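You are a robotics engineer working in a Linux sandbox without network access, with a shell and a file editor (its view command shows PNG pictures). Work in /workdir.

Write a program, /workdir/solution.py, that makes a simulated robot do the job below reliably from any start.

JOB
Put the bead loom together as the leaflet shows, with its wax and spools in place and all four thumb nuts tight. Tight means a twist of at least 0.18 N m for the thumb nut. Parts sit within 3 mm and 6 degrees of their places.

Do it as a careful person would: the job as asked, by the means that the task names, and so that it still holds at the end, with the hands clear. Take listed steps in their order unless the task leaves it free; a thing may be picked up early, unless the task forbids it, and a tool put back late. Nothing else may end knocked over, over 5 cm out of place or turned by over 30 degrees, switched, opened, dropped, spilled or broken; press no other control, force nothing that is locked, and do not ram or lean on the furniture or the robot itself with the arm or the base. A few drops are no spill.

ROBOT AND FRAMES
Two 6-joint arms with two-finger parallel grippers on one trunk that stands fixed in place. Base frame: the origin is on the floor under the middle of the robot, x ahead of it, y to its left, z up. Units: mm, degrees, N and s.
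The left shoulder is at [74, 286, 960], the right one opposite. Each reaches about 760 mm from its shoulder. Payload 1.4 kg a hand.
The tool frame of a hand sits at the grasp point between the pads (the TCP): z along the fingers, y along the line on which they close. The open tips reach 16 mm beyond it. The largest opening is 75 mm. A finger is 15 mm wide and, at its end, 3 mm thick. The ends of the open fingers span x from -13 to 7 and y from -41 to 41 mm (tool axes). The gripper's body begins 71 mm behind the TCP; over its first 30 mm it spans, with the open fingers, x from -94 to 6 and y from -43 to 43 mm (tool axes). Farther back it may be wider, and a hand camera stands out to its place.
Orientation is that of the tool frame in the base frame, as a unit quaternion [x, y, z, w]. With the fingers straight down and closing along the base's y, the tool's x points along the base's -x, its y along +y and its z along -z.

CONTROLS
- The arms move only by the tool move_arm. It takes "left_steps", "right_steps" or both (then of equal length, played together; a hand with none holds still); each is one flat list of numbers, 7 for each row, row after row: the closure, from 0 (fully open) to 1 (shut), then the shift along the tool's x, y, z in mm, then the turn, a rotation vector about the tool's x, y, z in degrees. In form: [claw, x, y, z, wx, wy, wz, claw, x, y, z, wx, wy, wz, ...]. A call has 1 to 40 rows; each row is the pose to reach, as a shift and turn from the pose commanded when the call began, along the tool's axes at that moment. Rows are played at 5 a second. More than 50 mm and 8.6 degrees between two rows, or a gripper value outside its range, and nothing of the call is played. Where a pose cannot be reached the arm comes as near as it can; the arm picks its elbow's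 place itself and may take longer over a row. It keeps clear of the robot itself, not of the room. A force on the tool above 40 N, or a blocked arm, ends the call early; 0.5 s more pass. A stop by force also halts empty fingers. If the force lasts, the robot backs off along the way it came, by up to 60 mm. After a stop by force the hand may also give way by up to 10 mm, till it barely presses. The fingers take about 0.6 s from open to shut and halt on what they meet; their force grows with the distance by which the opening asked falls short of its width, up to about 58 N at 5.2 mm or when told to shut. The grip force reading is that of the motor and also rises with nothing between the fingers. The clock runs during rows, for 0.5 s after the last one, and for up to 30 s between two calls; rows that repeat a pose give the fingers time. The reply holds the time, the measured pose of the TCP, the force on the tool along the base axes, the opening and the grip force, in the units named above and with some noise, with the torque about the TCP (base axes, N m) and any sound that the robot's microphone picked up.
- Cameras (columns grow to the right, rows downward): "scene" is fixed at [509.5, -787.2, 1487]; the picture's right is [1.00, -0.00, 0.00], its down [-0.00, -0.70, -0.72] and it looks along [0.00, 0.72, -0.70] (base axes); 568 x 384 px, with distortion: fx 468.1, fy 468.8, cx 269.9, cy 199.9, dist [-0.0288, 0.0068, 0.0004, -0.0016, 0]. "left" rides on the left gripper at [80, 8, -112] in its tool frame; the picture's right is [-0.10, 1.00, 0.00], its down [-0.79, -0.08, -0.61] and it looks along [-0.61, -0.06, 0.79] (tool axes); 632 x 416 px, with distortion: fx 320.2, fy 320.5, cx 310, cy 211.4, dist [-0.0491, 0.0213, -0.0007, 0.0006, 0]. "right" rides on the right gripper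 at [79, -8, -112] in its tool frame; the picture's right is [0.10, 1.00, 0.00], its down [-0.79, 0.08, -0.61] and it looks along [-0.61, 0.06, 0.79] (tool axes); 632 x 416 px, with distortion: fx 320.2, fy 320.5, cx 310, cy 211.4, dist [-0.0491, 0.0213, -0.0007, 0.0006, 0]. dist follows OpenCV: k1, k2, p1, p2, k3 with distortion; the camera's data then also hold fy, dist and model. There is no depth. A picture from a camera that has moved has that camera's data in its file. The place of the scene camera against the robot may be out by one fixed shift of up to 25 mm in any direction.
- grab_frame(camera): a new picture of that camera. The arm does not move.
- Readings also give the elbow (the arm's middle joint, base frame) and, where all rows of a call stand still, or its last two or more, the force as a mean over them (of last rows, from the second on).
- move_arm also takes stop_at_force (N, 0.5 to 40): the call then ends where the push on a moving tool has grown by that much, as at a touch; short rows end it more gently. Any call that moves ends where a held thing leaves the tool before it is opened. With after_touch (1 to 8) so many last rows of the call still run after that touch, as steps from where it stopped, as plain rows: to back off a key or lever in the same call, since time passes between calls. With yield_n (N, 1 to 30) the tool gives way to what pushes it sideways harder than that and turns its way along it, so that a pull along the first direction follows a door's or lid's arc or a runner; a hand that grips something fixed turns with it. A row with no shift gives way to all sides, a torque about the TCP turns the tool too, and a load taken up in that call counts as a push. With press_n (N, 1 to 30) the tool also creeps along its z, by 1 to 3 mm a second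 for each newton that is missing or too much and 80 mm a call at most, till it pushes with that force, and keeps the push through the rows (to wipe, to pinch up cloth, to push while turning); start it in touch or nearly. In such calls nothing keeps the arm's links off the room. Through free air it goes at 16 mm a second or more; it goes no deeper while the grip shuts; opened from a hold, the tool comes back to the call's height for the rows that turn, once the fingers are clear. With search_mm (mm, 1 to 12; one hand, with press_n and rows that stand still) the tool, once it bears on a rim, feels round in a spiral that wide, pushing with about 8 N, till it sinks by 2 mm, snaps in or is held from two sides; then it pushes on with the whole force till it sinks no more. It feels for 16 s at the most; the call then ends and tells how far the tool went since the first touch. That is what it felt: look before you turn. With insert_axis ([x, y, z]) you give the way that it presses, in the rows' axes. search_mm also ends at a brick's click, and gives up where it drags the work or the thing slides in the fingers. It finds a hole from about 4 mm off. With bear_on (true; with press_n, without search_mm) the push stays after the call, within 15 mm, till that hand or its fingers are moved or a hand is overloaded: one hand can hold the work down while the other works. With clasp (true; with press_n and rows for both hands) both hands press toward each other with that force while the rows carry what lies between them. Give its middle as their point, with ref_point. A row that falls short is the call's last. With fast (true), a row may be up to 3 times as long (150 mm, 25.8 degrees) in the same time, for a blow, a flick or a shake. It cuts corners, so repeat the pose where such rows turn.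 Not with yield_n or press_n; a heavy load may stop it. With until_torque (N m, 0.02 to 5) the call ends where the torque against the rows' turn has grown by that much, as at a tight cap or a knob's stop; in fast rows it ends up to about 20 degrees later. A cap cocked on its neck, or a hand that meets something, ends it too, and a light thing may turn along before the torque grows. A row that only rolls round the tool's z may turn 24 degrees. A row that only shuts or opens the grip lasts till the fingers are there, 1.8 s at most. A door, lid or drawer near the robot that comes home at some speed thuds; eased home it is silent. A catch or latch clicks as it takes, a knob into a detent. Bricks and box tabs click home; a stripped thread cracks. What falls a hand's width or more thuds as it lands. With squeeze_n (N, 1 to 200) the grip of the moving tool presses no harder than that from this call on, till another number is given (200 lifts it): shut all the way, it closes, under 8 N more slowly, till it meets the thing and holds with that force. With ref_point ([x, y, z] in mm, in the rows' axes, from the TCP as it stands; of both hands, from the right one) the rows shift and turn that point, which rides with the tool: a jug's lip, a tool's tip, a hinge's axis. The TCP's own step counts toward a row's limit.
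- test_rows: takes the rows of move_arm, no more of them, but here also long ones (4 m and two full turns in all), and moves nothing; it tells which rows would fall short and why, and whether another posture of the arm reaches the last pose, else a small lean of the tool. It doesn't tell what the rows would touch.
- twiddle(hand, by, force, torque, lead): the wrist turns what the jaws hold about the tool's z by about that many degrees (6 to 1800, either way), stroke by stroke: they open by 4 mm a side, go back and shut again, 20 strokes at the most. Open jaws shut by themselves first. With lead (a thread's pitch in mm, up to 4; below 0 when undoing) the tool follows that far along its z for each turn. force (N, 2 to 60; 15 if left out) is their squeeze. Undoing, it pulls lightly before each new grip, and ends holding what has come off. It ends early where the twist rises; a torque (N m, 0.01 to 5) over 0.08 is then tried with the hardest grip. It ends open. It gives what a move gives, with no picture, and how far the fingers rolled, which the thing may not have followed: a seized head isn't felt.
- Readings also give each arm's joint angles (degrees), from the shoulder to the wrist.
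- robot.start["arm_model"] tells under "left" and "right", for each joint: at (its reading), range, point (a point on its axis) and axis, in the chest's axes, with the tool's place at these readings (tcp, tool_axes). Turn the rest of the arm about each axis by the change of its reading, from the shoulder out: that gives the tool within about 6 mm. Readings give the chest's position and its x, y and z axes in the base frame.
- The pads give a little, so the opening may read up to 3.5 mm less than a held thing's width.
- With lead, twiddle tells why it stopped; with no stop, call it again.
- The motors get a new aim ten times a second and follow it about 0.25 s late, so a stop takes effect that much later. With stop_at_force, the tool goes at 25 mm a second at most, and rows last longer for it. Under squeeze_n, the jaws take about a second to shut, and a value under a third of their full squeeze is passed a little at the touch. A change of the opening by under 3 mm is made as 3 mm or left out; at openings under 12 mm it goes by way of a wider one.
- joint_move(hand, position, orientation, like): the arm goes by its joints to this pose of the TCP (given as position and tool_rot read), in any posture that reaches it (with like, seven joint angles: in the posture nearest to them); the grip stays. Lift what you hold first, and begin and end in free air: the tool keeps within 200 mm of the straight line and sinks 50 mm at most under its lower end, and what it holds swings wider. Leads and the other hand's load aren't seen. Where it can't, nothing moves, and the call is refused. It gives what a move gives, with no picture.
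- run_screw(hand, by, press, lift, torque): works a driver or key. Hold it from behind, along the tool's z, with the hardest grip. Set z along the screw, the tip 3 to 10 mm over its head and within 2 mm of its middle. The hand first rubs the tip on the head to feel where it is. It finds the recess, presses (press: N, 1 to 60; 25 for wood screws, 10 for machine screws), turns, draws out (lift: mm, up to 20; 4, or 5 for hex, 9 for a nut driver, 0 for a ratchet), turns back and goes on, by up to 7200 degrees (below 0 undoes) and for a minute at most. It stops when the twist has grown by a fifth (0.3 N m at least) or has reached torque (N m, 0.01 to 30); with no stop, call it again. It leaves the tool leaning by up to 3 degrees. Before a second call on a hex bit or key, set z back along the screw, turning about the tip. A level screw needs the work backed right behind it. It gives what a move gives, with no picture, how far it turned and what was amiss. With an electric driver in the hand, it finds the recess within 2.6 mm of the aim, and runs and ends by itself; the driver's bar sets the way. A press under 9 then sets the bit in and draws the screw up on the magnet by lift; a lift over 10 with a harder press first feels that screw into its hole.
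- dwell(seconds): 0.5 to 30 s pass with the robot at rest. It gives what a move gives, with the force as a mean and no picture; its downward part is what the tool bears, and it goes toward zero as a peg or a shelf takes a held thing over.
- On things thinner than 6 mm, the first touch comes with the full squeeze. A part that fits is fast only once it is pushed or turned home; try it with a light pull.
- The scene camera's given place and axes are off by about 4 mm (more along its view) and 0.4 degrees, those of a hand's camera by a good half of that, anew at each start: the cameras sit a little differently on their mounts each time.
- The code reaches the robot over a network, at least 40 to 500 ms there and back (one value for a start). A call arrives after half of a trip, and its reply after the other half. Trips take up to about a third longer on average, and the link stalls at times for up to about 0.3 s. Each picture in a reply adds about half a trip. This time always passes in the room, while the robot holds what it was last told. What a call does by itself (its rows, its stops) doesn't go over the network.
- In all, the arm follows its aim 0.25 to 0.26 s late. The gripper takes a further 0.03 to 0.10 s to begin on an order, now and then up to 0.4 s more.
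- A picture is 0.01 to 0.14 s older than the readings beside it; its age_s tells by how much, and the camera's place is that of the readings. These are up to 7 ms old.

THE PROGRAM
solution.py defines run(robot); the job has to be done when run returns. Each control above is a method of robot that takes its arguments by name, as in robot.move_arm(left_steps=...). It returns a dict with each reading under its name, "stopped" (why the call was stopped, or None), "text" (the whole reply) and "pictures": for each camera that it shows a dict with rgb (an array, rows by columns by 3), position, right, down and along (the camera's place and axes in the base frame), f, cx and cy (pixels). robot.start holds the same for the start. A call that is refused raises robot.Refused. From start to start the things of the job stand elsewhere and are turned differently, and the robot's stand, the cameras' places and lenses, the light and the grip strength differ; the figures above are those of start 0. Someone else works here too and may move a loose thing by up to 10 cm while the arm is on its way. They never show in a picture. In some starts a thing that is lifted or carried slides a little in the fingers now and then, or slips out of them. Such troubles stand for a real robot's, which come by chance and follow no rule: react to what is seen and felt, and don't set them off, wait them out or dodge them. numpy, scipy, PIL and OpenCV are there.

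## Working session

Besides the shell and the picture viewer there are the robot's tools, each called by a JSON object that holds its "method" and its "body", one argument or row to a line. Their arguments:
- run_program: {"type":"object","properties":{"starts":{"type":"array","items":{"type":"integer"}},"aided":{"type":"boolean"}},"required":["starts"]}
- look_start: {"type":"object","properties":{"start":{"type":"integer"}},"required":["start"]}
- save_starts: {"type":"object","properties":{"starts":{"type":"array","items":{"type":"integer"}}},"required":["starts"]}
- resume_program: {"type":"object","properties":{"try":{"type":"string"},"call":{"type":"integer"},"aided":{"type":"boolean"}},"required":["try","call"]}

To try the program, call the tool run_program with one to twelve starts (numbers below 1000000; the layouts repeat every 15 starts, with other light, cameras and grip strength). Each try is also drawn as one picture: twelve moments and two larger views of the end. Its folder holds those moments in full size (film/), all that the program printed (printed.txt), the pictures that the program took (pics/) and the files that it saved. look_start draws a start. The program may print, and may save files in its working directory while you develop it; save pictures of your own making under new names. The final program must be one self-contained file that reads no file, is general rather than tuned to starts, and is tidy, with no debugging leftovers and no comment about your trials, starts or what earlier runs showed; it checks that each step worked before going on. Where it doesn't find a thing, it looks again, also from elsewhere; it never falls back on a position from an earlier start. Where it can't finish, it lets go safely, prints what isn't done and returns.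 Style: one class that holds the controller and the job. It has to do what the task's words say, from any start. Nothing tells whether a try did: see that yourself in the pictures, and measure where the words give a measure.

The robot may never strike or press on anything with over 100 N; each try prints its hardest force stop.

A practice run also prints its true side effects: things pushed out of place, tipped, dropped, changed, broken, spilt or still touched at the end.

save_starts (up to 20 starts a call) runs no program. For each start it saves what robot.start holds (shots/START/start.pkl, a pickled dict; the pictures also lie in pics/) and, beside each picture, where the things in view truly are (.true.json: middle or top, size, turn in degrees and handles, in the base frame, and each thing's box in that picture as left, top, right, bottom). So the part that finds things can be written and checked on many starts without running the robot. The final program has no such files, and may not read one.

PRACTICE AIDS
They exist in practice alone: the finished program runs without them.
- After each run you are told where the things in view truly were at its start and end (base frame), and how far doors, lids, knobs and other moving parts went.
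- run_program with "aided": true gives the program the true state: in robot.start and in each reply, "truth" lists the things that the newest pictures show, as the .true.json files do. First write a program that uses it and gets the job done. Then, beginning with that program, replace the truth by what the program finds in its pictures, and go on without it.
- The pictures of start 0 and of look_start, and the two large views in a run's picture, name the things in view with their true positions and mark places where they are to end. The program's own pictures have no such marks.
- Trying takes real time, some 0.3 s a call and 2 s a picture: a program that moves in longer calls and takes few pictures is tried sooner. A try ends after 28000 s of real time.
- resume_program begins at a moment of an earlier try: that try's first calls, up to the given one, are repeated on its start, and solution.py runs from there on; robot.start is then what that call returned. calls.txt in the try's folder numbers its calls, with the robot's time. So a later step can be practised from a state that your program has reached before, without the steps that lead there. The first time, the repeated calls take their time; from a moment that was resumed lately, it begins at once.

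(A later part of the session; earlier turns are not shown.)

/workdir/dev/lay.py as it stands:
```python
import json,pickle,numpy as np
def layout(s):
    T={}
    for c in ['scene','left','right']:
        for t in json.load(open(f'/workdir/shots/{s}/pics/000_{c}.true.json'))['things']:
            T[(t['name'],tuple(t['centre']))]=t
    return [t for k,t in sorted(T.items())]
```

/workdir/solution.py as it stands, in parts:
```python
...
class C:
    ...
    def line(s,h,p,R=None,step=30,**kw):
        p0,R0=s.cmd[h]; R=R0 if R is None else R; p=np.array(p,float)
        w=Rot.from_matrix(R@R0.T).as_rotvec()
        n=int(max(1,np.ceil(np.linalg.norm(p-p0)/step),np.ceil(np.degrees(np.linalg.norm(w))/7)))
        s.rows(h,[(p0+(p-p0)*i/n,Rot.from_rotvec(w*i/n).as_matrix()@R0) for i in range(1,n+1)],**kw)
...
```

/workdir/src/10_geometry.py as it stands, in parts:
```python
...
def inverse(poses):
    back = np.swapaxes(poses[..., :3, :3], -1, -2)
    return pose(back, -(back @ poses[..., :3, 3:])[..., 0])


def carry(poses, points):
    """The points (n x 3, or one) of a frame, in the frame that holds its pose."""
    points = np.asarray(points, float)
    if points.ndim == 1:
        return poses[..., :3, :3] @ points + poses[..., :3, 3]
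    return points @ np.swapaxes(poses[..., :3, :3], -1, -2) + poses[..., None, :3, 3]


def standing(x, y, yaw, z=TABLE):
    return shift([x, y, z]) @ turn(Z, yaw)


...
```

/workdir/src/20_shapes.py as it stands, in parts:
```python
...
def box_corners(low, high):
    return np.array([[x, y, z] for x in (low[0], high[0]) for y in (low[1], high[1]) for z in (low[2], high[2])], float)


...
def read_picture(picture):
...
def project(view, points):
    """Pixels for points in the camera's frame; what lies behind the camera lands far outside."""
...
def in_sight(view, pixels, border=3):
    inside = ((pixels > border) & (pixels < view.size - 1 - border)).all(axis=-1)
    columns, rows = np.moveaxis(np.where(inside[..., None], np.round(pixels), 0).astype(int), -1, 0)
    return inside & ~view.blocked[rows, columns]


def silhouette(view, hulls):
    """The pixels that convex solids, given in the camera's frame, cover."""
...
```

```bash
cd /workdir && cat dev/vis.py dev/t2.py dev/e2.py dev/mont.py dev/a1.py; ls shots/13/pics start0/pics; python3 -c "
import sys; sys.path.insert(0,'dev')
from lay import *
for s in (13,0):
  print(s)
  for t in layout(s): print('  ',t)
"
```

```text
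import numpy as np, cv2
from scipy.spatial.transform import Rotation as Rot
def T4(R=None,t=None):
    T=np.eye(4)
    if R is not None: T[:3,:3]=R
    if t is not None: T[:3,3]=t
    return T
def inv(T): return T4(T[:3,:3].T,-T[:3,:3].T@T[:3,3])
def ap(T,P): return np.asarray(P,float)@T[:3,:3].T+T[:3,3]
def tw(x): return T4(cv2.Rodrigues(np.radians(np.asarray(x[3:6],float)))[0],x[:3])
def untw(T): return np.r_[T[:3,3],Rot.from_matrix(T[:3,:3]).as_rotvec(degrees=True)]
def flat(x,y,yaw,z=740): return tw([x,y,z,0,0,yaw])
class View:
    def __init__(s,pic):
        s.rgb=pic['rgb']; s.h,s.w=s.rgb.shape[:2]
        s.f=np.array([pic['f'],pic['fy']]); s.c=np.array([pic['cx'],pic['cy']]); s.d=np.array(pic['dist'],float)
        s.T=T4(Rot.from_matrix(np.array([pic['right'],pic['down'],pic['along']]).T).as_matrix(),pic['position'])
        L=np.log(cv2.GaussianBlur(s.rgb.astype(np.float32),(0,0),0.6)+12)
        s.lum=L.mean(2); s.warm=L[...,0]-L[...,2]
        s.feat=np.dstack([s.lum,s.warm,L[...,1]-(L[...,0]+L[...,2])/2])
        s.img=cv2.GaussianBlur(s.rgb.astype(np.float32),(0,0),0.5)
        dark=(s.rgb.max(2)<95)&(np.abs(s.warm)<0.3)
        s.block=np.zeros((s.h,s.w),bool)
    def proj(s,Pc):
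        z=np.maximum(Pc[...,2],1); x=Pc[...,0]/z; y=Pc[...,1]/z; r2=np.minimum(x*x+y*y,3); k1,k2,p1,p2,k3=s.d
        k=1+r2*(k1+r2*k2)
        return np.stack([x*k+2*p1*x*y+p2*(r2+2*x*x),y*k+p1*(r2+2*y*y)+2*p2*x*y],-1)*s.f+s.c
    def rays(s,uv):
        K=np.array([[s.f[0],0,s.c[0]],[0,s.f[1],s.c[1]],[0,0,1]])
        n=cv2.undistortPoints(np.asarray(uv,float).reshape(-1,1,2),K,s.d).reshape(-1,2)
        return np.c_[n,np.ones(len(n))]
    def onplane(s,uv,z,T=None):
        T=s.T if T is None else T; d=s.rays(uv)@T[:3,:3].T
        return T[:3,3]+d*((z-T[2,3])/d[:,2])[:,None]
X,Y,Z=np.eye(3)
def unit(v): return v/np.linalg.norm(v,axis=-1,keepdims=True)
class Shape:
    def __init__(s): s.lines=[];s.circles=[];s.tubes=[];s.boxes=[];s.rods=[]
    def line(s,a,b): s.lines.append((np.array(a,float),np.array(b,float))); return s
    def circle(s,c,ax,r): s.circles.append((np.array(c,float),ax,r)); return s
    def box(s,lo,hi,edges=True):
        lo,hi=np.minimum(lo,hi).astype(float),np.maximum(lo,hi).astype(float); s.boxes.append((lo,hi))
        if edges:
            for k in range(3):
                for i in (0,1):
                    for j in (0,1):
                        a=lo.copy();a[(k+1)%3]=(lo,hi)[i][(k+1)%3];a[(k+2)%3]=(lo,hi)[j][(k+2)%3];b=a.copy();b[k]=hi[k];s.line(a,b)
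        return s
    def rod(s,a,b,r,caps=(1,1),solid=True):
        a,b=np.array(a,float),np.array(b,float); s.tubes.append((a,b,r))
        if solid: s.rods.append((a,b,r))
        for c,on in zip((a,b),caps):
            if on: s.circle(c,unit(b-a),r)
        return s
    def samples(s,eye,counts=None,step=3):
        P=[];D=[];C=[];I=[]
        def n_of(l,m):
            n=counts[len(C)] if counts is not None else max(m,int(l/step)); C.append(n); return n
        segs=list(s.lines)
        for a,b,r in s.tubes:
            u=unit(b-a); e=eye-a; e=e-(e@u)*u; d=np.linalg.norm(e); e=e/d; c=min(r/d,1); w=np.cross(u,e)*np.sqrt(1-c*c)
            for sg in(-1,1): o=r*(c*e+sg*w); segs.append((a+o,b+o))
        for a,b in segs:
            n=n_of(np.linalg.norm(b-a),1); t=(np.arange(n)+.5)/n
            P.append(a+t[:,None]*(b-a)); D.append(np.tile(unit(b-a),(n,1)))
        for c,ax,r in s.circles:
            n=n_of(6.3*r,12); t=np.arange(n)*2*np.pi/n; u=unit(np.cross(ax,X if abs(ax[0])<.7 else Y)); v=np.cross(ax,u)
            P.append(c+r*(np.cos(t)[:,None]*u+np.sin(t)[:,None]*v)); D.append(-np.sin(t)[:,None]*u+np.cos(t)[:,None]*v)
        return np.vstack(P),np.vstack(D),C
    def hides(s,eye,P,shrink=0.25):
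        d=P-eye; d=np.where(np.abs(d)<1e-9,1e-9,d); hid=np.zeros(len(P),bool)
        for lo,hi in s.boxes:
            t0=(lo+shrink-eye)/d;t1=(hi-shrink-eye)/d
            a=np.minimum(t0,t1).max(1);b=np.maximum(t0,t1).min(1); hid|=(a<b)&(a<1)&(b>0)
        for a,b,r in s.rods:
            L=np.linalg.norm(b-a);u=(b-a)/L;e=eye-a;du=d@u;du=np.where(np.abs(du)<1e-9,1e-9,du);eu=e@u
            dp=d-du[:,None]*u;ep=e-eu*u;A=(dp*dp).sum(1)+1e-12;B=dp@ep;disc=B*B-A*(ep@ep-(r-shrink)**2);sq=np.sqrt(np.maximum(disc,0))
            s0=(shrink-eu)/du;s1=(L-shrink-eu)/du
            t0=np.maximum((-B-sq)/A,np.minimum(s0,s1));t1=np.minimum((-B+sq)/A,np.maximum(s0,s1)); hid|=(disc>0)&(t0<t1)&(t0<1)&(t1>0)
        return hid
def peaks(v,uv,n,L):
    d=np.arange(-L-1,L+1.01,0.5); t=np.c_[-n[:,1],n[:,0]]
    def get(o):
        m=(uv[:,None]+o*t[:,None]+d[None,:,None]*n[:,None]).astype(np.float32)
        return cv2.remap(v.img,m,None,cv2.INTER_LINEAR,borderMode=cv2.BORDER_REPLICATE)
    a,b,c=get(-1),get(0),get(1); m=(a+b+c)/3
    gn=np.linalg.norm(m[:,2:]-m[:,:-2],axis=2); gt=np.linalg.norm((c-a)[:,1:-1],axis=2)/2
    g0,g1,g2=gn[:,:-2],gn[:,1:-1],gn[:,2:]
    pk=(g1>=g0)&(g1>g2); off=0.25*(g0-g2)/np.minimum(g0-2*g1+g2,-1e-6)
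    st=np.maximum((g1-gt[:,1:-1])/(m[:,2:-2].mean(2)+25)-0.025,0)*pk; st=st/(st+0.1)
    k=np.argsort(-st,1)[:,:6]
    return np.take_along_axis(d[2:-2]+np.clip(off,-.3,.3),k,1),np.take_along_axis(st,k,1)
def visible(v,Tc,items,step=3):
    out=[]
    for i,(sh,To) in enumerate(items):
        M=inv(Tc)@To; eye=inv(M)[:3,3]; P,D,C=sh.samples(eye,step=step*np.linalg.norm(eye)/320)
        Pc=ap(M,P); uv=v.proj(Pc); t=v.proj(ap(M,P+.2*D))-uv; ln=np.linalg.norm(t,axis=1)
        ok=(Pc[:,2]>20)&(uv[:,0]>3)&(uv[:,1]>3)&(uv[:,0]<v.w-4)&(uv[:,1]<v.h-4)&(ln*Pc[:,2]>.2*v.f[0]*.25)
        k=np.flatnonzero(ok); k=k[~v.block[uv[k,1].astype(int),uv[k,0].astype(int)]]
        for sh2,T2 in items:
            if len(k): N=inv(T2)@To; k=k[~sh2.hides(ap(inv(T2),Tc[:3,3]),ap(N,P[k]))]
        t=t[k]/ln[k,None]; out.append(dict(P=P[k],uv=uv[k],n=np.c_[t[:,1],-t[:,0]],k=k,C=C,eye=eye))
    return out
def fit_cam(v,Tc,items,sig0=5,prior=(10,3),rounds=3):
    T0=Tc.copy()
    for sig in np.geomspace(sig0,0.8,rounds):
        S=visible(v,Tc,items); Pw=np.vstack([ap(To,o['P']) for o,(sh,To) in zip(S,items)]); uv=np.vstack([o['uv'] for o in S]); n=np.vstack([o['n'] for o in S])
        if len(uv)<10: return Tc,0,None
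        d,st=peaks(v,uv,n,np.ceil(2.5*sig)+1)
        def pred(T): return ((v.proj(ap(inv(T),Pw))-uv)*n).sum(1)
        J=np.array([(pred(Tc@tw(e*.01))-pred(Tc))/.01 for e in np.eye(6)]).T
        W0=np.diag(1/np.repeat(prior,3)**2.)
        for sg in np.geomspace(sig,max(sig/2.5,0.6),6):
            r=d-pred(Tc)[:,None]; w=st*np.exp(-.5*(r/sg)**2); w/=w.sum(1,keepdims=True)+0.15
            ww=w.sum(1); H=J.T@(J*ww[:,None])/sg**2/4
            Tc=Tc@tw(np.linalg.solve(H+W0,J.T@(w*r).sum(1)/sg**2/4-W0@untw(inv(T0)@Tc)))
    return Tc,ww.mean(),H
def draw(v,Tc,items,k=2):
    im=cv2.resize(v.rgb[:,:,::-1],None,fx=k,fy=k,interpolation=cv2.INTER_CUBIC)
    for o in visible(v,Tc,items):
        for u in o['uv']: cv2.circle(im,tuple(np.round(((u+.5)*k-.5)*16).astype(int)),14,(0,255,0),-1,cv2.LINE_AA,4)
    return im
import glob,pickle
exec(''.join(open(f).read() for f in sorted(glob.glob('/workdir/src/[12]*.py'))))
np.set_printoptions(linewidth=200,suppress=True,precision=2)
V=[]
for s in range(15):
  for h in HANDS:
    st=pickle.load(open(f'/workdir/shots/{s}/start.pkl','rb')); v=read_picture(st['pictures'][h]); T=read_arm(st,h).tool
    T=pose(T[:3,:3],st[h+'_position']); V.append(Record(v=v,M=inverse(T)@v.given,x=np.zeros(6),h=h))
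print(np.std([untwist(a.M) for a in V[::2]],axis=0))
g=np.array([3,7,12.5,22,  0,0.5,1, 5.5,5.5,-9.,-23,-37, 16])
def lines(g):
    out=[]
    for s in(-1,1):
        o=[[g[7],s*(37.5+g[0]),g[12]],[g[8],s*(37.5+g[1]),-4],[6,s*(37.5+g[2]),-20],[6,s*(37.5+g[3]),-42]]
        i=[[g[7],s*(37.5+g[4]),g[12]],[g[9],s*(37.5+g[4]),g[12]],[g[10],s*(37.5+g[5]),-4],[g[11],s*(37.5+g[6]),-20]]
        p=np.array(o[::-1]+i); out+=list(zip(p,p[1:]))
    return out
def pts(g):
    P=[];D=[]
    for (a,b),n in zip(lines(g),[8,8,12,3,6,10,8]*2): P.append(a+(np.arange(n)[:,None]+.5)/n*(b-a));D.append(np.tile(unit(b-a),(n,1)))
    return np.vstack(P),np.vstack(D)
g0=g.copy(); ng=len(g)
for sig in [5,5,4,4,3,3,2,2,1.5,1.5,1,1,1,.8,.8,.8]:
    N=ng+6*len(V);H=np.zeros((N,N));b=np.zeros(N)
    for k,a in enumerate(V):
        P,D=pts(g);f=lambda g,x:project(a.v,carry(inverse(a.M@twist(x)),pts(g)[0]))
        uv=f(g,a.x);t=unit(project(a.v,carry(inverse(a.M@twist(a.x)),P+.1*D))-uv);n=np.c_[t[:,1],-t[:,0]]
        d,s=find_steps(a.v,uv,n,np.ceil(3*sig)); w=s**2*np.exp(-.5*(d/sig)**2);w/=w.sum(1,keepdims=True)+.1;ww=w.sum(1);a.q=ww.mean()
        J=np.array([((f(g+e[:ng]*.01,a.x+e[ng:]*.01)-uv)*n).sum(1)*100 for e in np.eye(ng+6)]).T; c=np.r_[:ng,ng+6*k:ng+6*k+6]
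        H[np.ix_(c,c)]+=J.T@(J*ww[:,None]);b[c]+=J.T@(w*d).sum(1)
        W=1/np.array([2,2,2.5,.23,.23,.23])**2; H[c[ng:],c[ng:]]+=W;b[c[ng:]]-=W*a.x
    W=np.r_[[.5]*4,[20,.5,.5],[4,4],[.5]*3,100];H[:ng,:ng]+=np.diag(W);b[:ng]-=W*(g-g0)
    dx=np.linalg.solve(H,b);g+=dx[:ng]
    for k,a in enumerate(V): a.x+=dx[ng+6*k:ng+6*k+6]
print(g); E=np.array([a.x for a in V]); print(E[::2].mean(0),E[1::2].mean(0),E.std(0),np.array([a.q for a in V])); print(E[27])
ims=[]
for a in (V[4],V[27],V[23]):
    im=cv2.resize(a.v.rgb[:,:,::-1],None,fx=4,fy=4,interpolation=cv2.INTER_CUBIC)
    for u in project(a.v,carry(inverse(a.M@twist(a.x)),pts(g)[0])): cv2.circle(im,tuple(np.round((u+.5)*4-.5).astype(int)),1,(0,255,0),-1)
    ims.append(im[600:1000,560:1950])
cv2.imwrite('/workdir/v/a.png',np.vstack(ims))
def run(robot):
    c=C(robot); rs=np.random.RandomState(1)
    c.go('left',[300,180,930],down(-20,20))
    c.go('right',[380,-130,930],down(0,0,0))
    for claw,roll,lp,lR in [(0,0,[330,90,930],down(-70,45)),(0,90,[330,90,930],down(-70,45)),(1,90,[330,90,930],down(-70,45)),(0,-90,[330,90,930],down(-70,45))]:
        c.claw['right']=claw
        c.go('right',[400,-200,930],down(0,0,roll)); c.go('left',lp,lR); c.grab('left','hand'); c.grab('right','self'); c.grab('scene')
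    c.go('left',[300,300,930],down(0,20))
    c.claw['right']=0.5
    A=c.arm['right']
    for mode in ['plain','dither','dither2']:
        E=[]
        for i in range(8):
            p=np.array([400,-330,900])+rs.uniform(-60,60,3)*[1,1,.3]; R=down(0,0,rs.uniform(-60,60))
            q,e=A.ik(p,R); c.goq('right',q)
            if mode=='dither':
                c.rows('right',[A.fk(q+a*np.array([.5,.5,.6,1,1,1])) for a in (1,-.8,.62,-.47,.35,-.25,.15,-.07,0)])
            if mode=='dither2':
                c.rows('right',[A.fk(q+a*np.array([.5,.5,.6,1,1,1])) for a in np.repeat((1,-.7,.5,-.35,.22,-.1,0),2)])
            E.append(np.r_[np.r_[c.err('right')],c.q('right')-q])
        print(mode,np.sqrt((np.array(E)**2).mean(0)).round(2),np.array(E).mean(0).round(2))
    c.claw['right']=1
    c.go('right',[450,-420,900],down(-20,50)) or c.go('right',[450,-420,880],down(-20,50))
    c.go('right',[470,-690,850],down(-45,55))
    c.line('right',[470,-690,750],step=10,stop_at_force=15); print('cam touch',c.r['right_position'],c.r['right_contact_force'],c.r['right_wrist_torque']); c.grab('right');c.grab('scene')
    c.line('right',[470,-690,880])
    c.claw['right']=0.4
    c.go('right',[410,-290,880],down(0,0))
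    c.line('right',[405,-290,815]); c.claw['right']=1; c.line('right',c.cmd['right'][0],squeeze_n=30); c.grab('right')
    print(c.r['right_grip_width'],c.r['right_grasp_force'])
    for i in range(6):
        c.line('right',c.cmd['right'][0]+[0,20,0],step=5); print(c.r['right_position'],c.r['right_contact_force'],[ (t['centre'],t['yaw'],t['tilt']) for t in c.r['truth'] if t['name']=='loom bed'])
    c.claw['right']=0.4; c.line('right',c.cmd['right'][0]); c.line('right',c.cmd['right'][0]+[0,0,80])
    save()
import sys,cv2,numpy as np
cols=int(sys.argv[1]); sc=float(sys.argv[2]); ims=[]
for a in sys.argv[3:]:
    p=a.split(':'); im=cv2.imread(p[0])
    if len(p)>1: x0,y0,x1,y1=map(int,p[1].split(',')); im=im[y0:y1,x0:x1]
    ims.append(cv2.resize(im,None,fx=sc,fy=sc,interpolation=cv2.INTER_AREA if sc<1 else cv2.INTER_CUBIC))
H=max(i.shape[0] for i in ims);W=max(i.shape[1] for i in ims)
ims=[cv2.copyMakeBorder(i,0,H-i.shape[0],0,W-i.shape[1],0) for i in ims]
while len(ims)%cols: ims.append(ims[0]*0)
cv2.imwrite('/workdir/v/a.png',np.vstack([np.hstack(ims[i:i+cols]) for i in range(0,len(ims),cols)]))
import sys,pickle
from vis import *
from kin import *
from scipy.optimize import least_squares
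np.set_printoptions(linewidth=200,suppress=True,precision=2)
run=sys.argv[1];h=sys.argv[2]
L=pickle.load(open(f'/workdir/runs/{run}/log.pkl','rb')); A=Arm(L[0][1],h)
P=[];prev=None;lastdir=np.zeros(6)
for t,r in L:
    if t=='move' and r['hand']==h:
        q=np.array(r[h+'_joint angles'])[IDX]
        if prev is not None: d=q-prev; lastdir=np.where(np.abs(d)>.4,np.sign(d),lastdir)
        prev=q
    if t=='pic' and r['cam']!='scene': P.append(dict(r,dir=lastdir.copy()))
C=pickle.load(open(f'/workdir/runs/{run}/cams.pkl','rb'))
D=[]
for r,(Tc,H) in zip(P,C):
    if r['cam']!=h: continue
    q=np.array(r[h+'_joint angles'])[IDX]; p,R,J,pts=A.fk(q,True); Tn=View(r['pic']).T; Tt=T4(Rot.from_quat(r[h+'_tool_rot']).as_matrix(),r[h+'_position'])
    ax=J[3:].T; com=p+R@[-43,0,-130]
    lev=lambda i,x: ax[i]@np.cross(x-pts[i],[0,0,-1])/100
    tau=np.array([0,lev(1,com)*1.2+lev(1,pts[3])*.8+lev(1,pts[2])*1.2,lev(2,com)*1.2+lev(2,pts[3])*.8,lev(3,com)*1.2,lev(4,com)*1.2,lev(5,p+R@[-20,0,-100])])
    cov=np.linalg.inv(H+1e-3*np.eye(6))*.5**2*4+np.diag([.3,.3,.3,.05,.05,.05])**2
    D.append(dict(q=q,Tn=Tn,Tc=Tc,M=inv(Tt)@Tn,Tt=Tt,tau=tau,dir=r['dir'],W=np.linalg.cholesky(np.linalg.inv(cov)).T,F=inv(T4(R,p))))
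def pred(x,d,use):
    q=d['q']+x[:6]+use[0]*x[6:12]*d['tau']+use[1]*x[12:18]*d['dir']+use[2]*x[30:36]*np.tanh(d['tau']*5)
    p,R=A.fk(q); return tw(x[24:30]*use[3])@T4(R,p)@d['F']@d['Tt']@d['M']@tw(x[18:24])
pri=np.r_[[2]*6,[1]*6,[.5]*6,[2.5]*3,[.25]*3,[1,1,1,.2,.2,.2],[.5]*6]
for use in [(0,0,0,0),(1,0,0,0),(1,1,0,0),(1,0,1,0),(1,1,1,0),(1,1,1,1)]:
    f=lambda x: np.r_[np.hstack([d['W']@untw(inv(d['Tc'])@pred(x,d,use)) for d in D]),x/pri]
    s=least_squares(f,np.zeros(36),loss='soft_l1');x=s.x
    E=np.array([np.r_[(pred(x,d,use)@inv(d['M']))[:3,3]-(d['Tc']@inv(d['M']))[:3,3],untw(pred(x,d,use)@inv(d['Tc']))[3:]] for d in D])
    print(use,'cost',round(s.cost,1),'rms tcp',E.std(0),'\n   off',x[:6],'comp',x[6:12],'dir',x[12:18],'\n   play',x[30:],'cam',x[18:24],'base',x[24:30])
if len(sys.argv)>3:
  for d,e in zip(D,E): print(d['q'],e)
shots/13/pics:
000_left.json
000_left.png
000_left.true.json
000_right.json
000_right.png
000_right.true.json
000_scene.json
000_scene.png
000_scene.true.json

start0/pics:
000_left.json
000_left.png
000_right.json
000_right.png
000_scene.json
000_scene.png
13
   {'name': 'comb bar', 'centre': [397.0, -448.0, 749.0], 'size': [22.0, 124.0, 18.0], 'yaw': 64.0, 'tilt': 0, 'foot_top_z': [740.0, 758.0], 'box': [222, 62, 279, 155]}
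   {'name': 'comb bar', 'centre': [485.0, -563.0, 749.0], 'size': [22.0, 124.0, 18.0], 'yaw': 177.0, 'tilt': 0, 'foot_top_z': [740.0, 758.0], 'box': [122, 150, 215, 178]}
   {'name': 'loom bed', 'centre': [360.0, -210.0, 784.0], 'size': [300.0, 140.0, 88.0], 'yaw': -90.0, 'tilt': 0, 'foot_top_z': [740.0, 828.0], 'box': [316, 24, 596, 178]}
   {'name': 'loom side', 'centre': [520.0, -321.0, 763.0], 'size': [276.0, 18.0, 46.0], 'yaw': -94.0, 'tilt': 0, 'foot_top_z': [740.0, 786.0], 'box': [240, 177, 429, 224]}
   {'name': 'loom side', 'centre': [537.0, -26.0, 763.0], 'size': [276.0, 18.0, 46.0], 'yaw': 91.0, 'tilt': 0, 'foot_top_z': [740.0, 786.0], 'box': [428, 206, 607, 244]}
   {'name': 'roller rest', 'centre': [293.0, 92.0, 753.0], 'size': [124.0, 170.0, 26.0], 'yaw': -100.0, 'tilt': 0, 'foot_top_z': [740.0, 766.0], 'box': [605, 89, 634, 130]}
   {'name': 'thread wax', 'centre': [258.0, -476.0, 750.0], 'size': [32.0, 32.0, 20.0], 'yaw': 11.0, 'tilt': 0, 'foot_top_z': [740.0, 760.0]}
   {'name': 'thumb nut', 'centre': [209.0, -410.0, 748.0], 'size': [27.0, 27.0, 17.0], 'yaw': 148.0, 'tilt': 0, 'foot_top_z': [740.0, 757.0]}
   {'name': 'thumb nut', 'centre': [217.0, -278.0, 748.0], 'size': [27.0, 27.0, 17.0], 'yaw': 119.0, 'tilt': 0, 'foot_top_z': [740.0, 757.0]}
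   {'name': 'thumb nut', 'centre': [241.0, -224.0, 748.0], 'size': [27.0, 27.0, 17.0], 'yaw': -4.0, 'tilt': 0, 'foot_top_z': [740.0, 757.0], 'box': [460, -2, 478, 2]}
   {'name': 'thumb nut', 'centre': [241.0, -148.0, 748.0], 'size': [27.0, 27.0, 17.0], 'yaw': -104.0, 'tilt': 0, 'foot_top_z': [740.0, 757.0], 'box': [528, -2, 558, 10]}
   {'name': 'warp roller', 'centre': [287.0, 62.0, 763.0], 'size': [26.0, 144.0, 26.0], 'yaw': -100.0, 'tilt': 8, 'foot_top_z': [748.0, 778.0]}
   {'name': 'warp roller', 'centre': [298.0, 121.0, 763.0], 'size': [26.0, 144.0, 26.0], 'yaw': -100.0, 'tilt': 8, 'foot_top_z': [748.0, 778.0]}
   {'name': 'warp spool', 'centre': [255.0, -571.0, 760.0], 'size': [27.0, 27.0, 40.0], 'yaw': 71.0, 'tilt': 0, 'foot_top_z': [740.0, 780.0]}
   {'name': 'warp spool', 'centre': [385.0, -558.0, 760.0], 'size': [27.0, 27.0, 40.0], 'yaw': -30.0, 'tilt': 0, 'foot_top_z': [740.0, 780.0], 'box': [136, 84, 172, 119]}
0
   {'name': 'comb bar', 'centre': [671.0, -89.0, 749.0], 'size': [22.0, 124.0, 18.0], 'yaw': -132.0, 'tilt': 0, 'foot_top_z': [740.0, 758.0], 'box': [338, 268, 387, 307]}
   {'name': 'comb bar', 'centre': [729.0, -364.0, 749.0], 'size': [22.0, 124.0, 18.0], 'yaw': -179.0, 'tilt': 0, 'foot_top_z': [740.0, 758.0], 'box': [214, 292, 246, 307]}
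   {'name': 'loom bed', 'centre': [443.0, -31.0, 784.0], 'size': [300.0, 140.0, 88.0], 'yaw': -47.0, 'tilt': 0, 'foot_top_z': [740.0, 828.0], 'box': [325, 51, 591, 260]}
   {'name': 'loom side', 'centre': [507.0, 104.0, 763.0], 'size': [276.0, 18.0, 46.0], 'yaw': 126.0, 'tilt': 0, 'foot_top_z': [740.0, 786.0], 'box': [453, 171, 634, 265]}
   {'name': 'loom side', 'centre': [540.0, 189.0, 763.0], 'size': [276.0, 18.0, 46.0], 'yaw': -46.0, 'tilt': 0, 'foot_top_z': [740.0, 786.0], 'box': [485, 201, 634, 292]}
   {'name': 'roller rest', 'centre': [232.0, 165.0, 753.0], 'size': [124.0, 170.0, 26.0], 'yaw': -70.0, 'tilt': 0, 'foot_top_z': [740.0, 766.0], 'box': [624, 74, 634, 104]}
   {'name': 'thread wax', 'centre': [547.0, -338.0, 750.0], 'size': [32.0, 32.0, 20.0], 'yaw': -150.0, 'tilt': 0, 'foot_top_z': [740.0, 760.0]}
   {'name': 'thumb nut', 'centre': [299.0, -42.0, 748.0], 'size': [27.0, 27.0, 17.0], 'yaw': -47.0, 'tilt': 0, 'foot_top_z': [740.0, 757.0], 'box': [476, 39, 508, 70]}
   {'name': 'thumb nut', 'centre': [310.0, -118.0, 748.0], 'size': [27.0, 27.0, 17.0], 'yaw': 111.0, 'tilt': 0, 'foot_top_z': [740.0, 757.0], 'box': [401, 43, 431, 74]}
   {'name': 'thumb nut', 'centre': [448.0, -235.0, 748.0], 'size': [27.0, 27.0, 17.0], 'yaw': 70.0, 'tilt': 0, 'foot_top_z': [740.0, 757.0], 'box': [280, 157, 302, 179]}
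   {'name': 'thumb nut', 'centre': [760.0, -183.0, 748.0], 'size': [27.0, 27.0, 17.0], 'yaw': -40.0, 'tilt': 0, 'foot_top_z': [740.0, 757.0], 'box': [302, 309, 317, 323]}
   {'name': 'warp roller', 'centre': [222.0, 193.0, 763.0], 'size': [26.0, 144.0, 26.0], 'yaw': -70.0, 'tilt': 8, 'foot_top_z': [748.0, 778.0]}
   {'name': 'warp roller', 'centre': [243.0, 136.0, 763.0], 'size': [26.0, 144.0, 26.0], 'yaw': -70.0, 'tilt': 8, 'foot_top_z': [748.0, 778.0]}
   {'name': 'warp spool', 'centre': [603.0, -286.0, 760.0], 'size': [27.0, 27.0, 40.0], 'yaw': -105.0, 'tilt': 0, 'foot_top_z': [740.0, 780.0], 'box': [240, 242, 261, 273]}
   {'name': 'warp spool', 'centre': [621.0, -196.0, 760.0], 'size': [27.0, 27.0, 40.0], 'yaw': -11.0, 'tilt': 0, 'foot_top_z': [740.0, 780.0], 'box': [301, 254, 319, 285]}
```

View /workdir/start0/pics/000_scene.png

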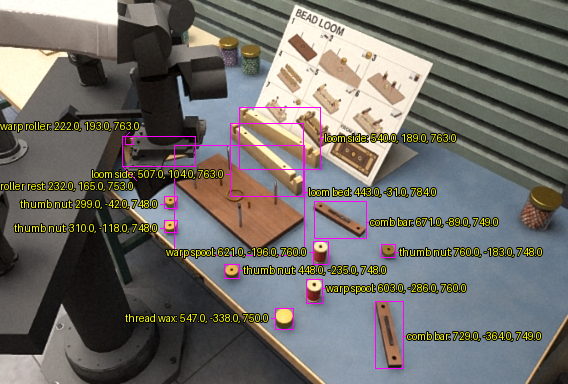

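```bash
cd /workdir && ls runs/004_start13/pics | head -80 | tr '\n' ' ' && cat dev/e1.py && python3 dev/mont.py 3 0.7 $(ls runs/004_start13/pics/*right.png | awk 'NR%4==1' | head -9)
```

```text
000_left.json 000_left.png 000_right.json 000_right.png 000_scene.json 000_scene.png 004_scene.json 004_scene.png 010_right.json 010_right.png 015_right.json 015_right.png 020_right.json 020_right.png 025_right.json 025_right.png 030_right.json 030_right.png 034_right.json 034_right.png 039_right.json 039_right.png 043_right.json 043_right.png 048_right.json 048_right.png 053_right.json 053_right.png 058_right.json 058_right.png 063_right.json 063_right.png 068_right.json 068_right.png 073_right.json 073_right.png 078_right.json 078_right.png 082_right.json 082_right.png 087_right.json 087_right.png 092_right.json 092_right.png 097_right.json 097_right.png 101_right.json 101_right.png 106_right.json 106_right.png 111_right.json 111_right.png 116_right.json 116_right.png 121_right.json 121_right.png 125_right.json 125_right.png 130_right.json 130_right.png 135_right.json 135_right.png 140_right.json 140_right.png 144_right.json 144_right.png 149_right.json 149_right.png 153_right.json 153_right.png 197_left.json 197_left.png 202_left.json 202_left.png 206_left.json 206_left.png 211_left.json 211_left.png 215_left.json 215_left.png def view(c,h,tgt,dist,rs,zmin,tries=400,pitches=(-15,45),rolls=(-100,100)):
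    A=c.arm[h]
    for _ in range(tries):
        az=np.degrees(np.arctan2(tgt[1]-A.pt[0][1],tgt[0]-60))
        R=down(az+rs.uniform(-25,25),rs.uniform(*pitches),rs.uniform(*rolls))
        d=np.array([-np.sin(np.radians(21)),0,np.cos(np.radians(21))])
        cam=np.array(tgt)-R@d*dist
        p=cam-R@np.array([80,0,-112])
        if p[2]<zmin or cam[2]<zmin+30 or p[0]>640: continue
        q,e=A.ik(p,R,margin=5)
        if e<0.5 and A.fk(q,True)[3][3][2]>980:
            c.line(h,c.cmd[h][0]+[0,0,max(0,890-c.cmd[h][0][2])])
            q2,e=A.ik(p+[0,0,max(0,890-p[2])],R,q)
            c.goq(h,q2); c.goq(h,q); return True
    print('no view',tgt); return False
def run(robot):
    c=C(robot); rs=np.random.RandomState(1); T=list(c.truth)
    c.goq('left',np.array([-40,0,90,80,90,0.]))
    c.goq('right',np.array([-50,0,90,80,90,0.]))
    c.grab('scene')
    c.goq('right',np.array([0,10,90,80,90,0.]))
    bed=[t for t in T if t['name']=='loom bed'][0]
    for i in range(30):
        if view(c,'right',np.array(bed['centre'])+[rs.uniform(-30,30),rs.uniform(-60,60),-30],rs.uniform(220,380),rs,875):
            print('err',*c.err('right')); c.grab('right','bed')
    for name in ['thumb nut','thread wax','warp spool','comb bar','loom side']:
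        t=min([t for t in T if t['name']==name],key=lambda t:t['centre'][1])
        for i in range(4):
            if view(c,'right',t['centre'],200 if name=='loom side' else 170,rs,800,pitches=(0,15) if i<2 else (25,40),rolls=(-50,50)): c.grab('right',name)
    c.line('right',c.cmd['right'][0]+[0,0,80])
    c.go('right',[400,-400,900],down(0))
    for d in [0,0.5,0.5,0.5,1,1,1,2,2,-1,-1,-1,-1,-2,-2,-2]:
        c.line('right',c.cmd['right'][0]+[d,0,0]); print('x',d,c.r['right_position'],*c.err('right'),c.r['right_contact_force'])
    for d in [0,0.5,0.5,0.5,1,1,1,2,2,-1,-1,-1,-1,-2,-2,-2]:
        c.line('right',c.cmd['right'][0]+[0,d,0]); print('y',d,c.r['right_position'],*c.err('right'),c.r['right_contact_force'])
    c.goq('right',np.array([-50,0,90,80,90,0.]))
    c.goq('left',np.array([10,10,90,80,90,0.]))
    t=[t for t in T if t['name']=='roller rest'][0]
    for i in range(8):
        if view(c,'left',t['centre'],200,rs,820,pitches=(-10,15) if i<4 else (20,40),rolls=(-60,60)): c.grab('left','rest')
    save()
```

View /workdir/v/a.png

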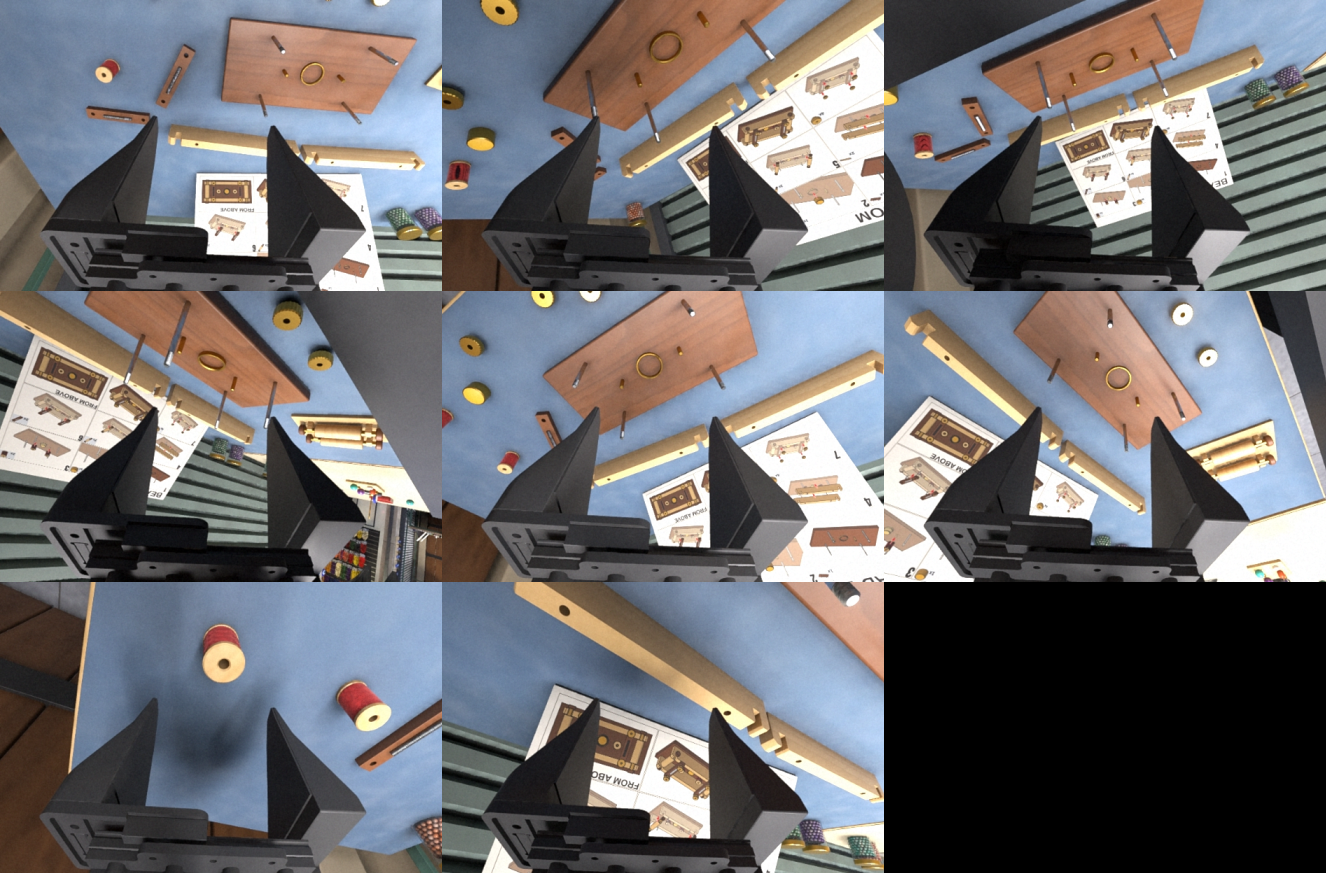

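```bash
cd /workdir && cat > dev/lib.py <<'E'
import glob,pickle,json,sys,time
exec(compile(''.join(open(f).read() for f in sorted(glob.glob('/workdir/src/*.py'))),'/workdir/solution.py','exec'))
np.set_printoptions(linewidth=200,suppress=True,precision=2)
KIND={'loom bed':'bed','thread wax':'wax','warp spool':'spool','loom side':'side','warp roller':'roller','comb bar':'comb','thumb nut':'nut','roller rest':'rest','leaflet':'leaflet'}
def true_pose(t):
    k=KIND[t['name']]; x,y,z=t['centre']
    return standing(x,y,t['yaw']+(90 if k in('comb','roller','rest') else 0), z-0.4 if k=='roller' else TABLE)
def layout(s):
    T={}
    for c in ['scene','left','right']:
        for t in json.load(open(f'/workdir/shots/{s}/pics/000_{c}.true.json'))['things']:
            T[(t['name'],tuple(t['centre']))]=t
    return [t for k,t in sorted(T.items())]
def start_of(s): return pickle.load(open(f'/workdir/shots/{s}/start.pkl','rb'))
E
cat > dev/c1.py <<'E'
from lib import *
import collections
D=collections.defaultdict(list)
def feat(rgb):
    L=np.log(cv2.GaussianBlur(rgb.astype(np.float32),(0,0),0.7)+8)
    return np.dstack([L.mean(2),L[...,0]-L[...,2],L[...,1]-(L[...,0]+L[...,2])/2])
for s in range(15):
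    st=start_of(s)
    for c in ['scene','left','right']:
        v=read_picture(st['pictures'][c]); F=feat(v.rgb)
        th=json.load(open(f'/workdir/shots/{s}/pics/000_{c}.true.json'))['things']
        bed=[t for t in layout(s) if t['name']=='loom bed'][0]
        g=carry(true_pose(bed),np.array([[x,y,0] for x in range(-400,500,10) for y in range(-100,200,10)]))
        px=project(v,carry(inverse(v.given),g)); px=px[in_sight(v,px)].astype(int); f=F[px[:,1],px[:,0]]
        f=f[(f[:,1]<-0.12)&(f[:,0]>4.2)]; tb=np.median(f,0)
        out=f'{s} {c} table {tb} sd {f.std(0)}'
        D['table'].append(f-tb)
        for t in th:
            if 'box' not in t or t['name'] not in KIND or t['name']=='leaflet': continue
            k=KIND[t['name']]; b=np.array(t['box'],float)
            if b[:2].min()<1 or (b[2:]>v.size-1).any(): continue
            P=inverse(v.given)@true_pose(t); uv=project(v,carry(P,SHAPES[k].corners)); d=(b[:2]+b[2:])/2-(uv.min(0)+uv.max(0))/2
            if k=='bed':
                uv=project(v,carry(P,box_corners(SHAPES[k].low,SHAPES[k].high))); d=(b[:2]+b[2:])/2-(uv.min(0)+uv.max(0))/2
            c0=v.centre; v.centre=c0+d; m=cv2.erode(silhouette(v,[carry(P,h) for h in SHAPES[k].hulls]),np.ones((3,3))); v.centre=c0
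            f=F[m>0]-tb
            if len(f)>5 and np.mean(f[:,1]>0.6)>.5: D[k].append(f[np.random.randint(len(f),size=300)])
        print(out)
im=np.full((1000,1600,3),255,np.uint8)
for i,(k,f) in enumerate(D.items()):
    f=np.vstack(f); f=f[np.random.randint(len(f),size=8000)]
    for j,(col,sc) in enumerate([(2,200),(0,70)]):
        ox,oy=400*(i%4),500*(i//4)+250*j
        cv2.putText(im,k+(' g' if j==0 else ' lum'),(ox+5,oy+15),0,.5,(0,0,0))
        for a in np.arange(0,3,.5): cv2.line(im,(int(ox+50+a*120),oy+20),(int(ox+50+a*120),oy+245),(200,200,200))
        for b in ([-.5,-.25,0,.25,.5] if j==0 else [-1.5,-1,-.5,0,.5,1]): cv2.line(im,(ox+10,int(oy+125-b*sc)),(ox+390,int(oy+125-b*sc)),(200,200,200) if b else (200,100,100))
        x=np.clip(50+f[:,1]*120,0,399).astype(int)+ox; y=np.clip(125-f[:,col]*sc,0,249).astype(int)+oy; im[y,x]=(0,0,160)
cv2.imwrite('/workdir/v/a.png',im)
E
cd dev && python3 c1.py | awk 'NR%2==1'
```

```text
0 scene table [ 5.06 -0.19  0.  ] sd [0.09 0.02 0.01]
0 right table [ 5.1  -0.26  0.01] sd [0.12 0.03 0.01]
1 left table [ 4.89 -0.22 -0.01] sd [0.12 0.03 0.  ]
2 scene table [ 4.99 -0.38  0.01] sd [0.13 0.05 0.01]
2 right table [ 5.15 -0.27 -0.01] sd [0.15 0.04 0.01]
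3 left table [ 4.74 -0.21  0.02] sd [0.13 0.03 0.01]
4 scene table [ 5.02 -0.29 -0.01] sd [0.2  0.04 0.01]
4 right table [ 5.48 -0.16  0.03] sd [0.4  0.04 0.03]
5 left table [ 4.94 -0.15  0.03] sd [0.11 0.02 0.  ]
6 scene table [ 4.85 -0.17 -0.02] sd [0.16 0.03 0.01]
6 right table [ 4.91 -0.33  0.01] sd [0.15 0.04 0.01]
7 left table [ 4.87 -0.24  0.01] sd [0.17 0.03 0.01]
8 scene table [ 4.89 -0.24  0.  ] sd [0.12 0.03 0.01]
8 right table [ 5.15 -0.16  0.01] sd [0.08 0.01 0.  ]
9 left table [ 4.92 -0.22 -0.01] sd [0.21 0.03 0.01]
10 scene table [ 5.04 -0.23  0.  ] sd [0.12 0.03 0.01]
10 right table [ 5.33 -0.22  0.01] sd [0.15 0.04 0.01]
11 left table [ 4.98 -0.32 -0.01] sd [0.18 0.03 0.  ]
12 scene table [ 4.9  -0.23  0.01] sd [0.13 0.03 0.01]
12 right table [ 4.89 -0.23  0.01] sd [0.12 0.03 0.  ]
13 left table [ 4.85 -0.21 -0.02] sd [0.14 0.03 0.01]
14 scene table [ 4.91 -0.25  0.  ] sd [0.1  0.03 0.  ]
14 right table [ 5.08 -0.35  0.02] sd [0.19 0.05 0.01]Traceback (most recent call last):
  File "/workdir/dev/c1.py", line 37, in <module>
    x=np.clip(50+f[:,1]*120,0,399).astype(int)+ox; y=np.clip(125-f[:,col]*sc,0,249).astype(int)+oy; im[y,x]=(0,0,160)
                                                                                                    ~~^^^^^
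IndexError: index 1130 is out of bounds for axis 0 with size 1000
```

View /workdir/v/a.png

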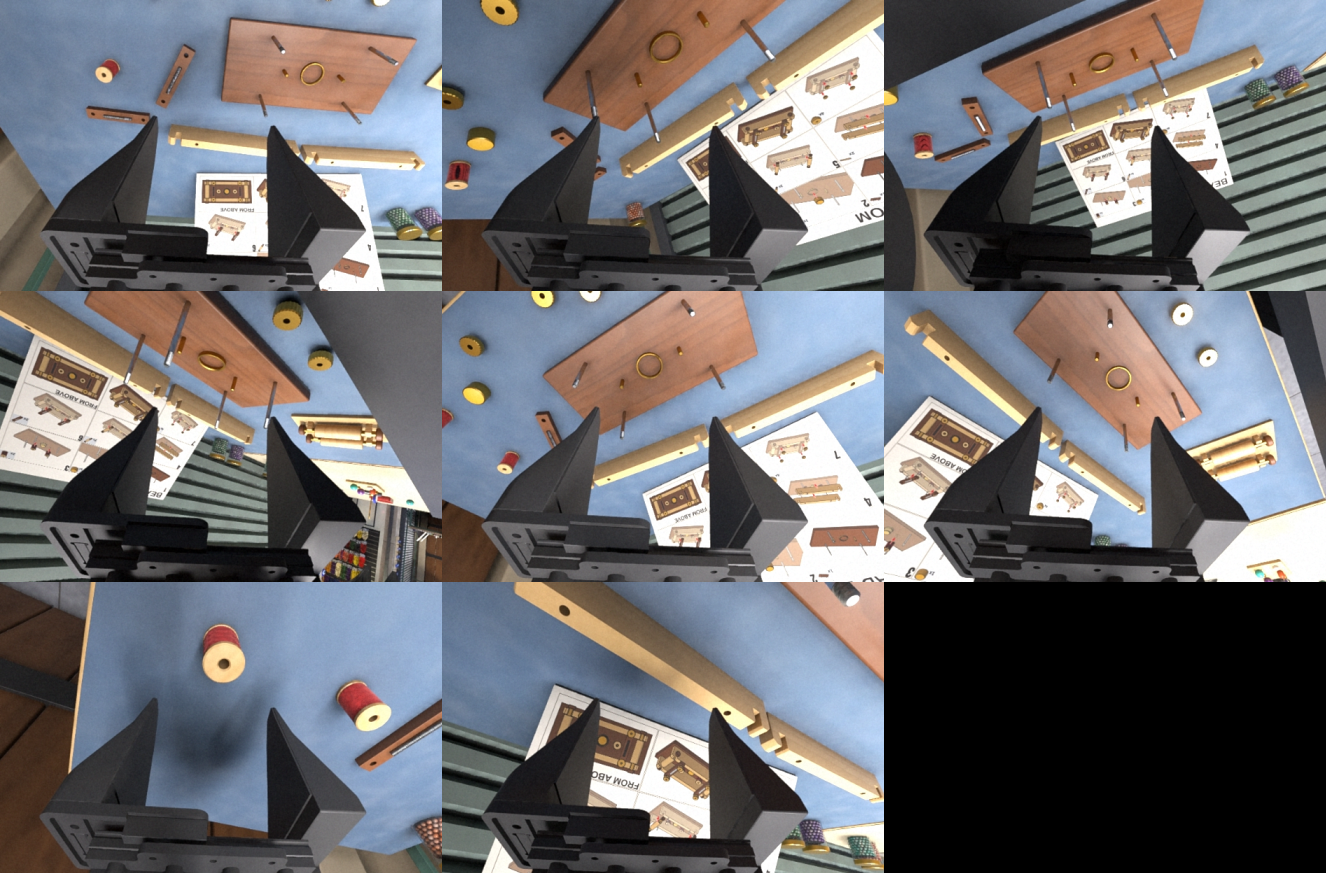

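```bash
cd /workdir/dev && sed -i 's/np.full((1000,1600,3)/np.full((1000,1600,3)/; s/^for i,(k,f) in enumerate(D.items()):/for i,(k,f) in enumerate([(k,f) for k,f in D.items() if k!="table"]):/' c1.py && python3 c1.py | awk 'NR%2==0' | head -8; python3 -c "
from lib import *
st=start_of(13)
im=st['pictures']['right']['rgb']; print(im.dtype,im[100,100],im[40,250],im[100,500]); a=cv2.imread('../shots/13/pics/000_right.png')[:,:,::-1]; print(a[100,100],a[40,250],a[100,500])"
```

```text
0 left table [ 4.93 -0.3   0.01] sd [0.12 0.04 0.01]
1 scene table [ 5.18 -0.22 -0.01] sd [0.13 0.03 0.01]
1 right table [ 5.   -0.26 -0.03] sd [0.14 0.03 0.01]
2 left table [ 4.94 -0.33 -0.  ] sd [0.14 0.05 0.01]
3 scene table [ 5.11 -0.18  0.01] sd [0.17 0.03 0.01]
3 right table [ 5.12 -0.17  0.  ] sd [0.11 0.02 0.01]
4 left table [ 5.05 -0.25 -0.01] sd [0.13 0.03 0.  ]
5 scene table [ 4.93 -0.19  0.02] sd [0.1  0.02 0.  ]
uint8 [119 135 162] [117 136 162] [194 139 111]
[119 135 162] [117 136 162] [194 139 111]
```

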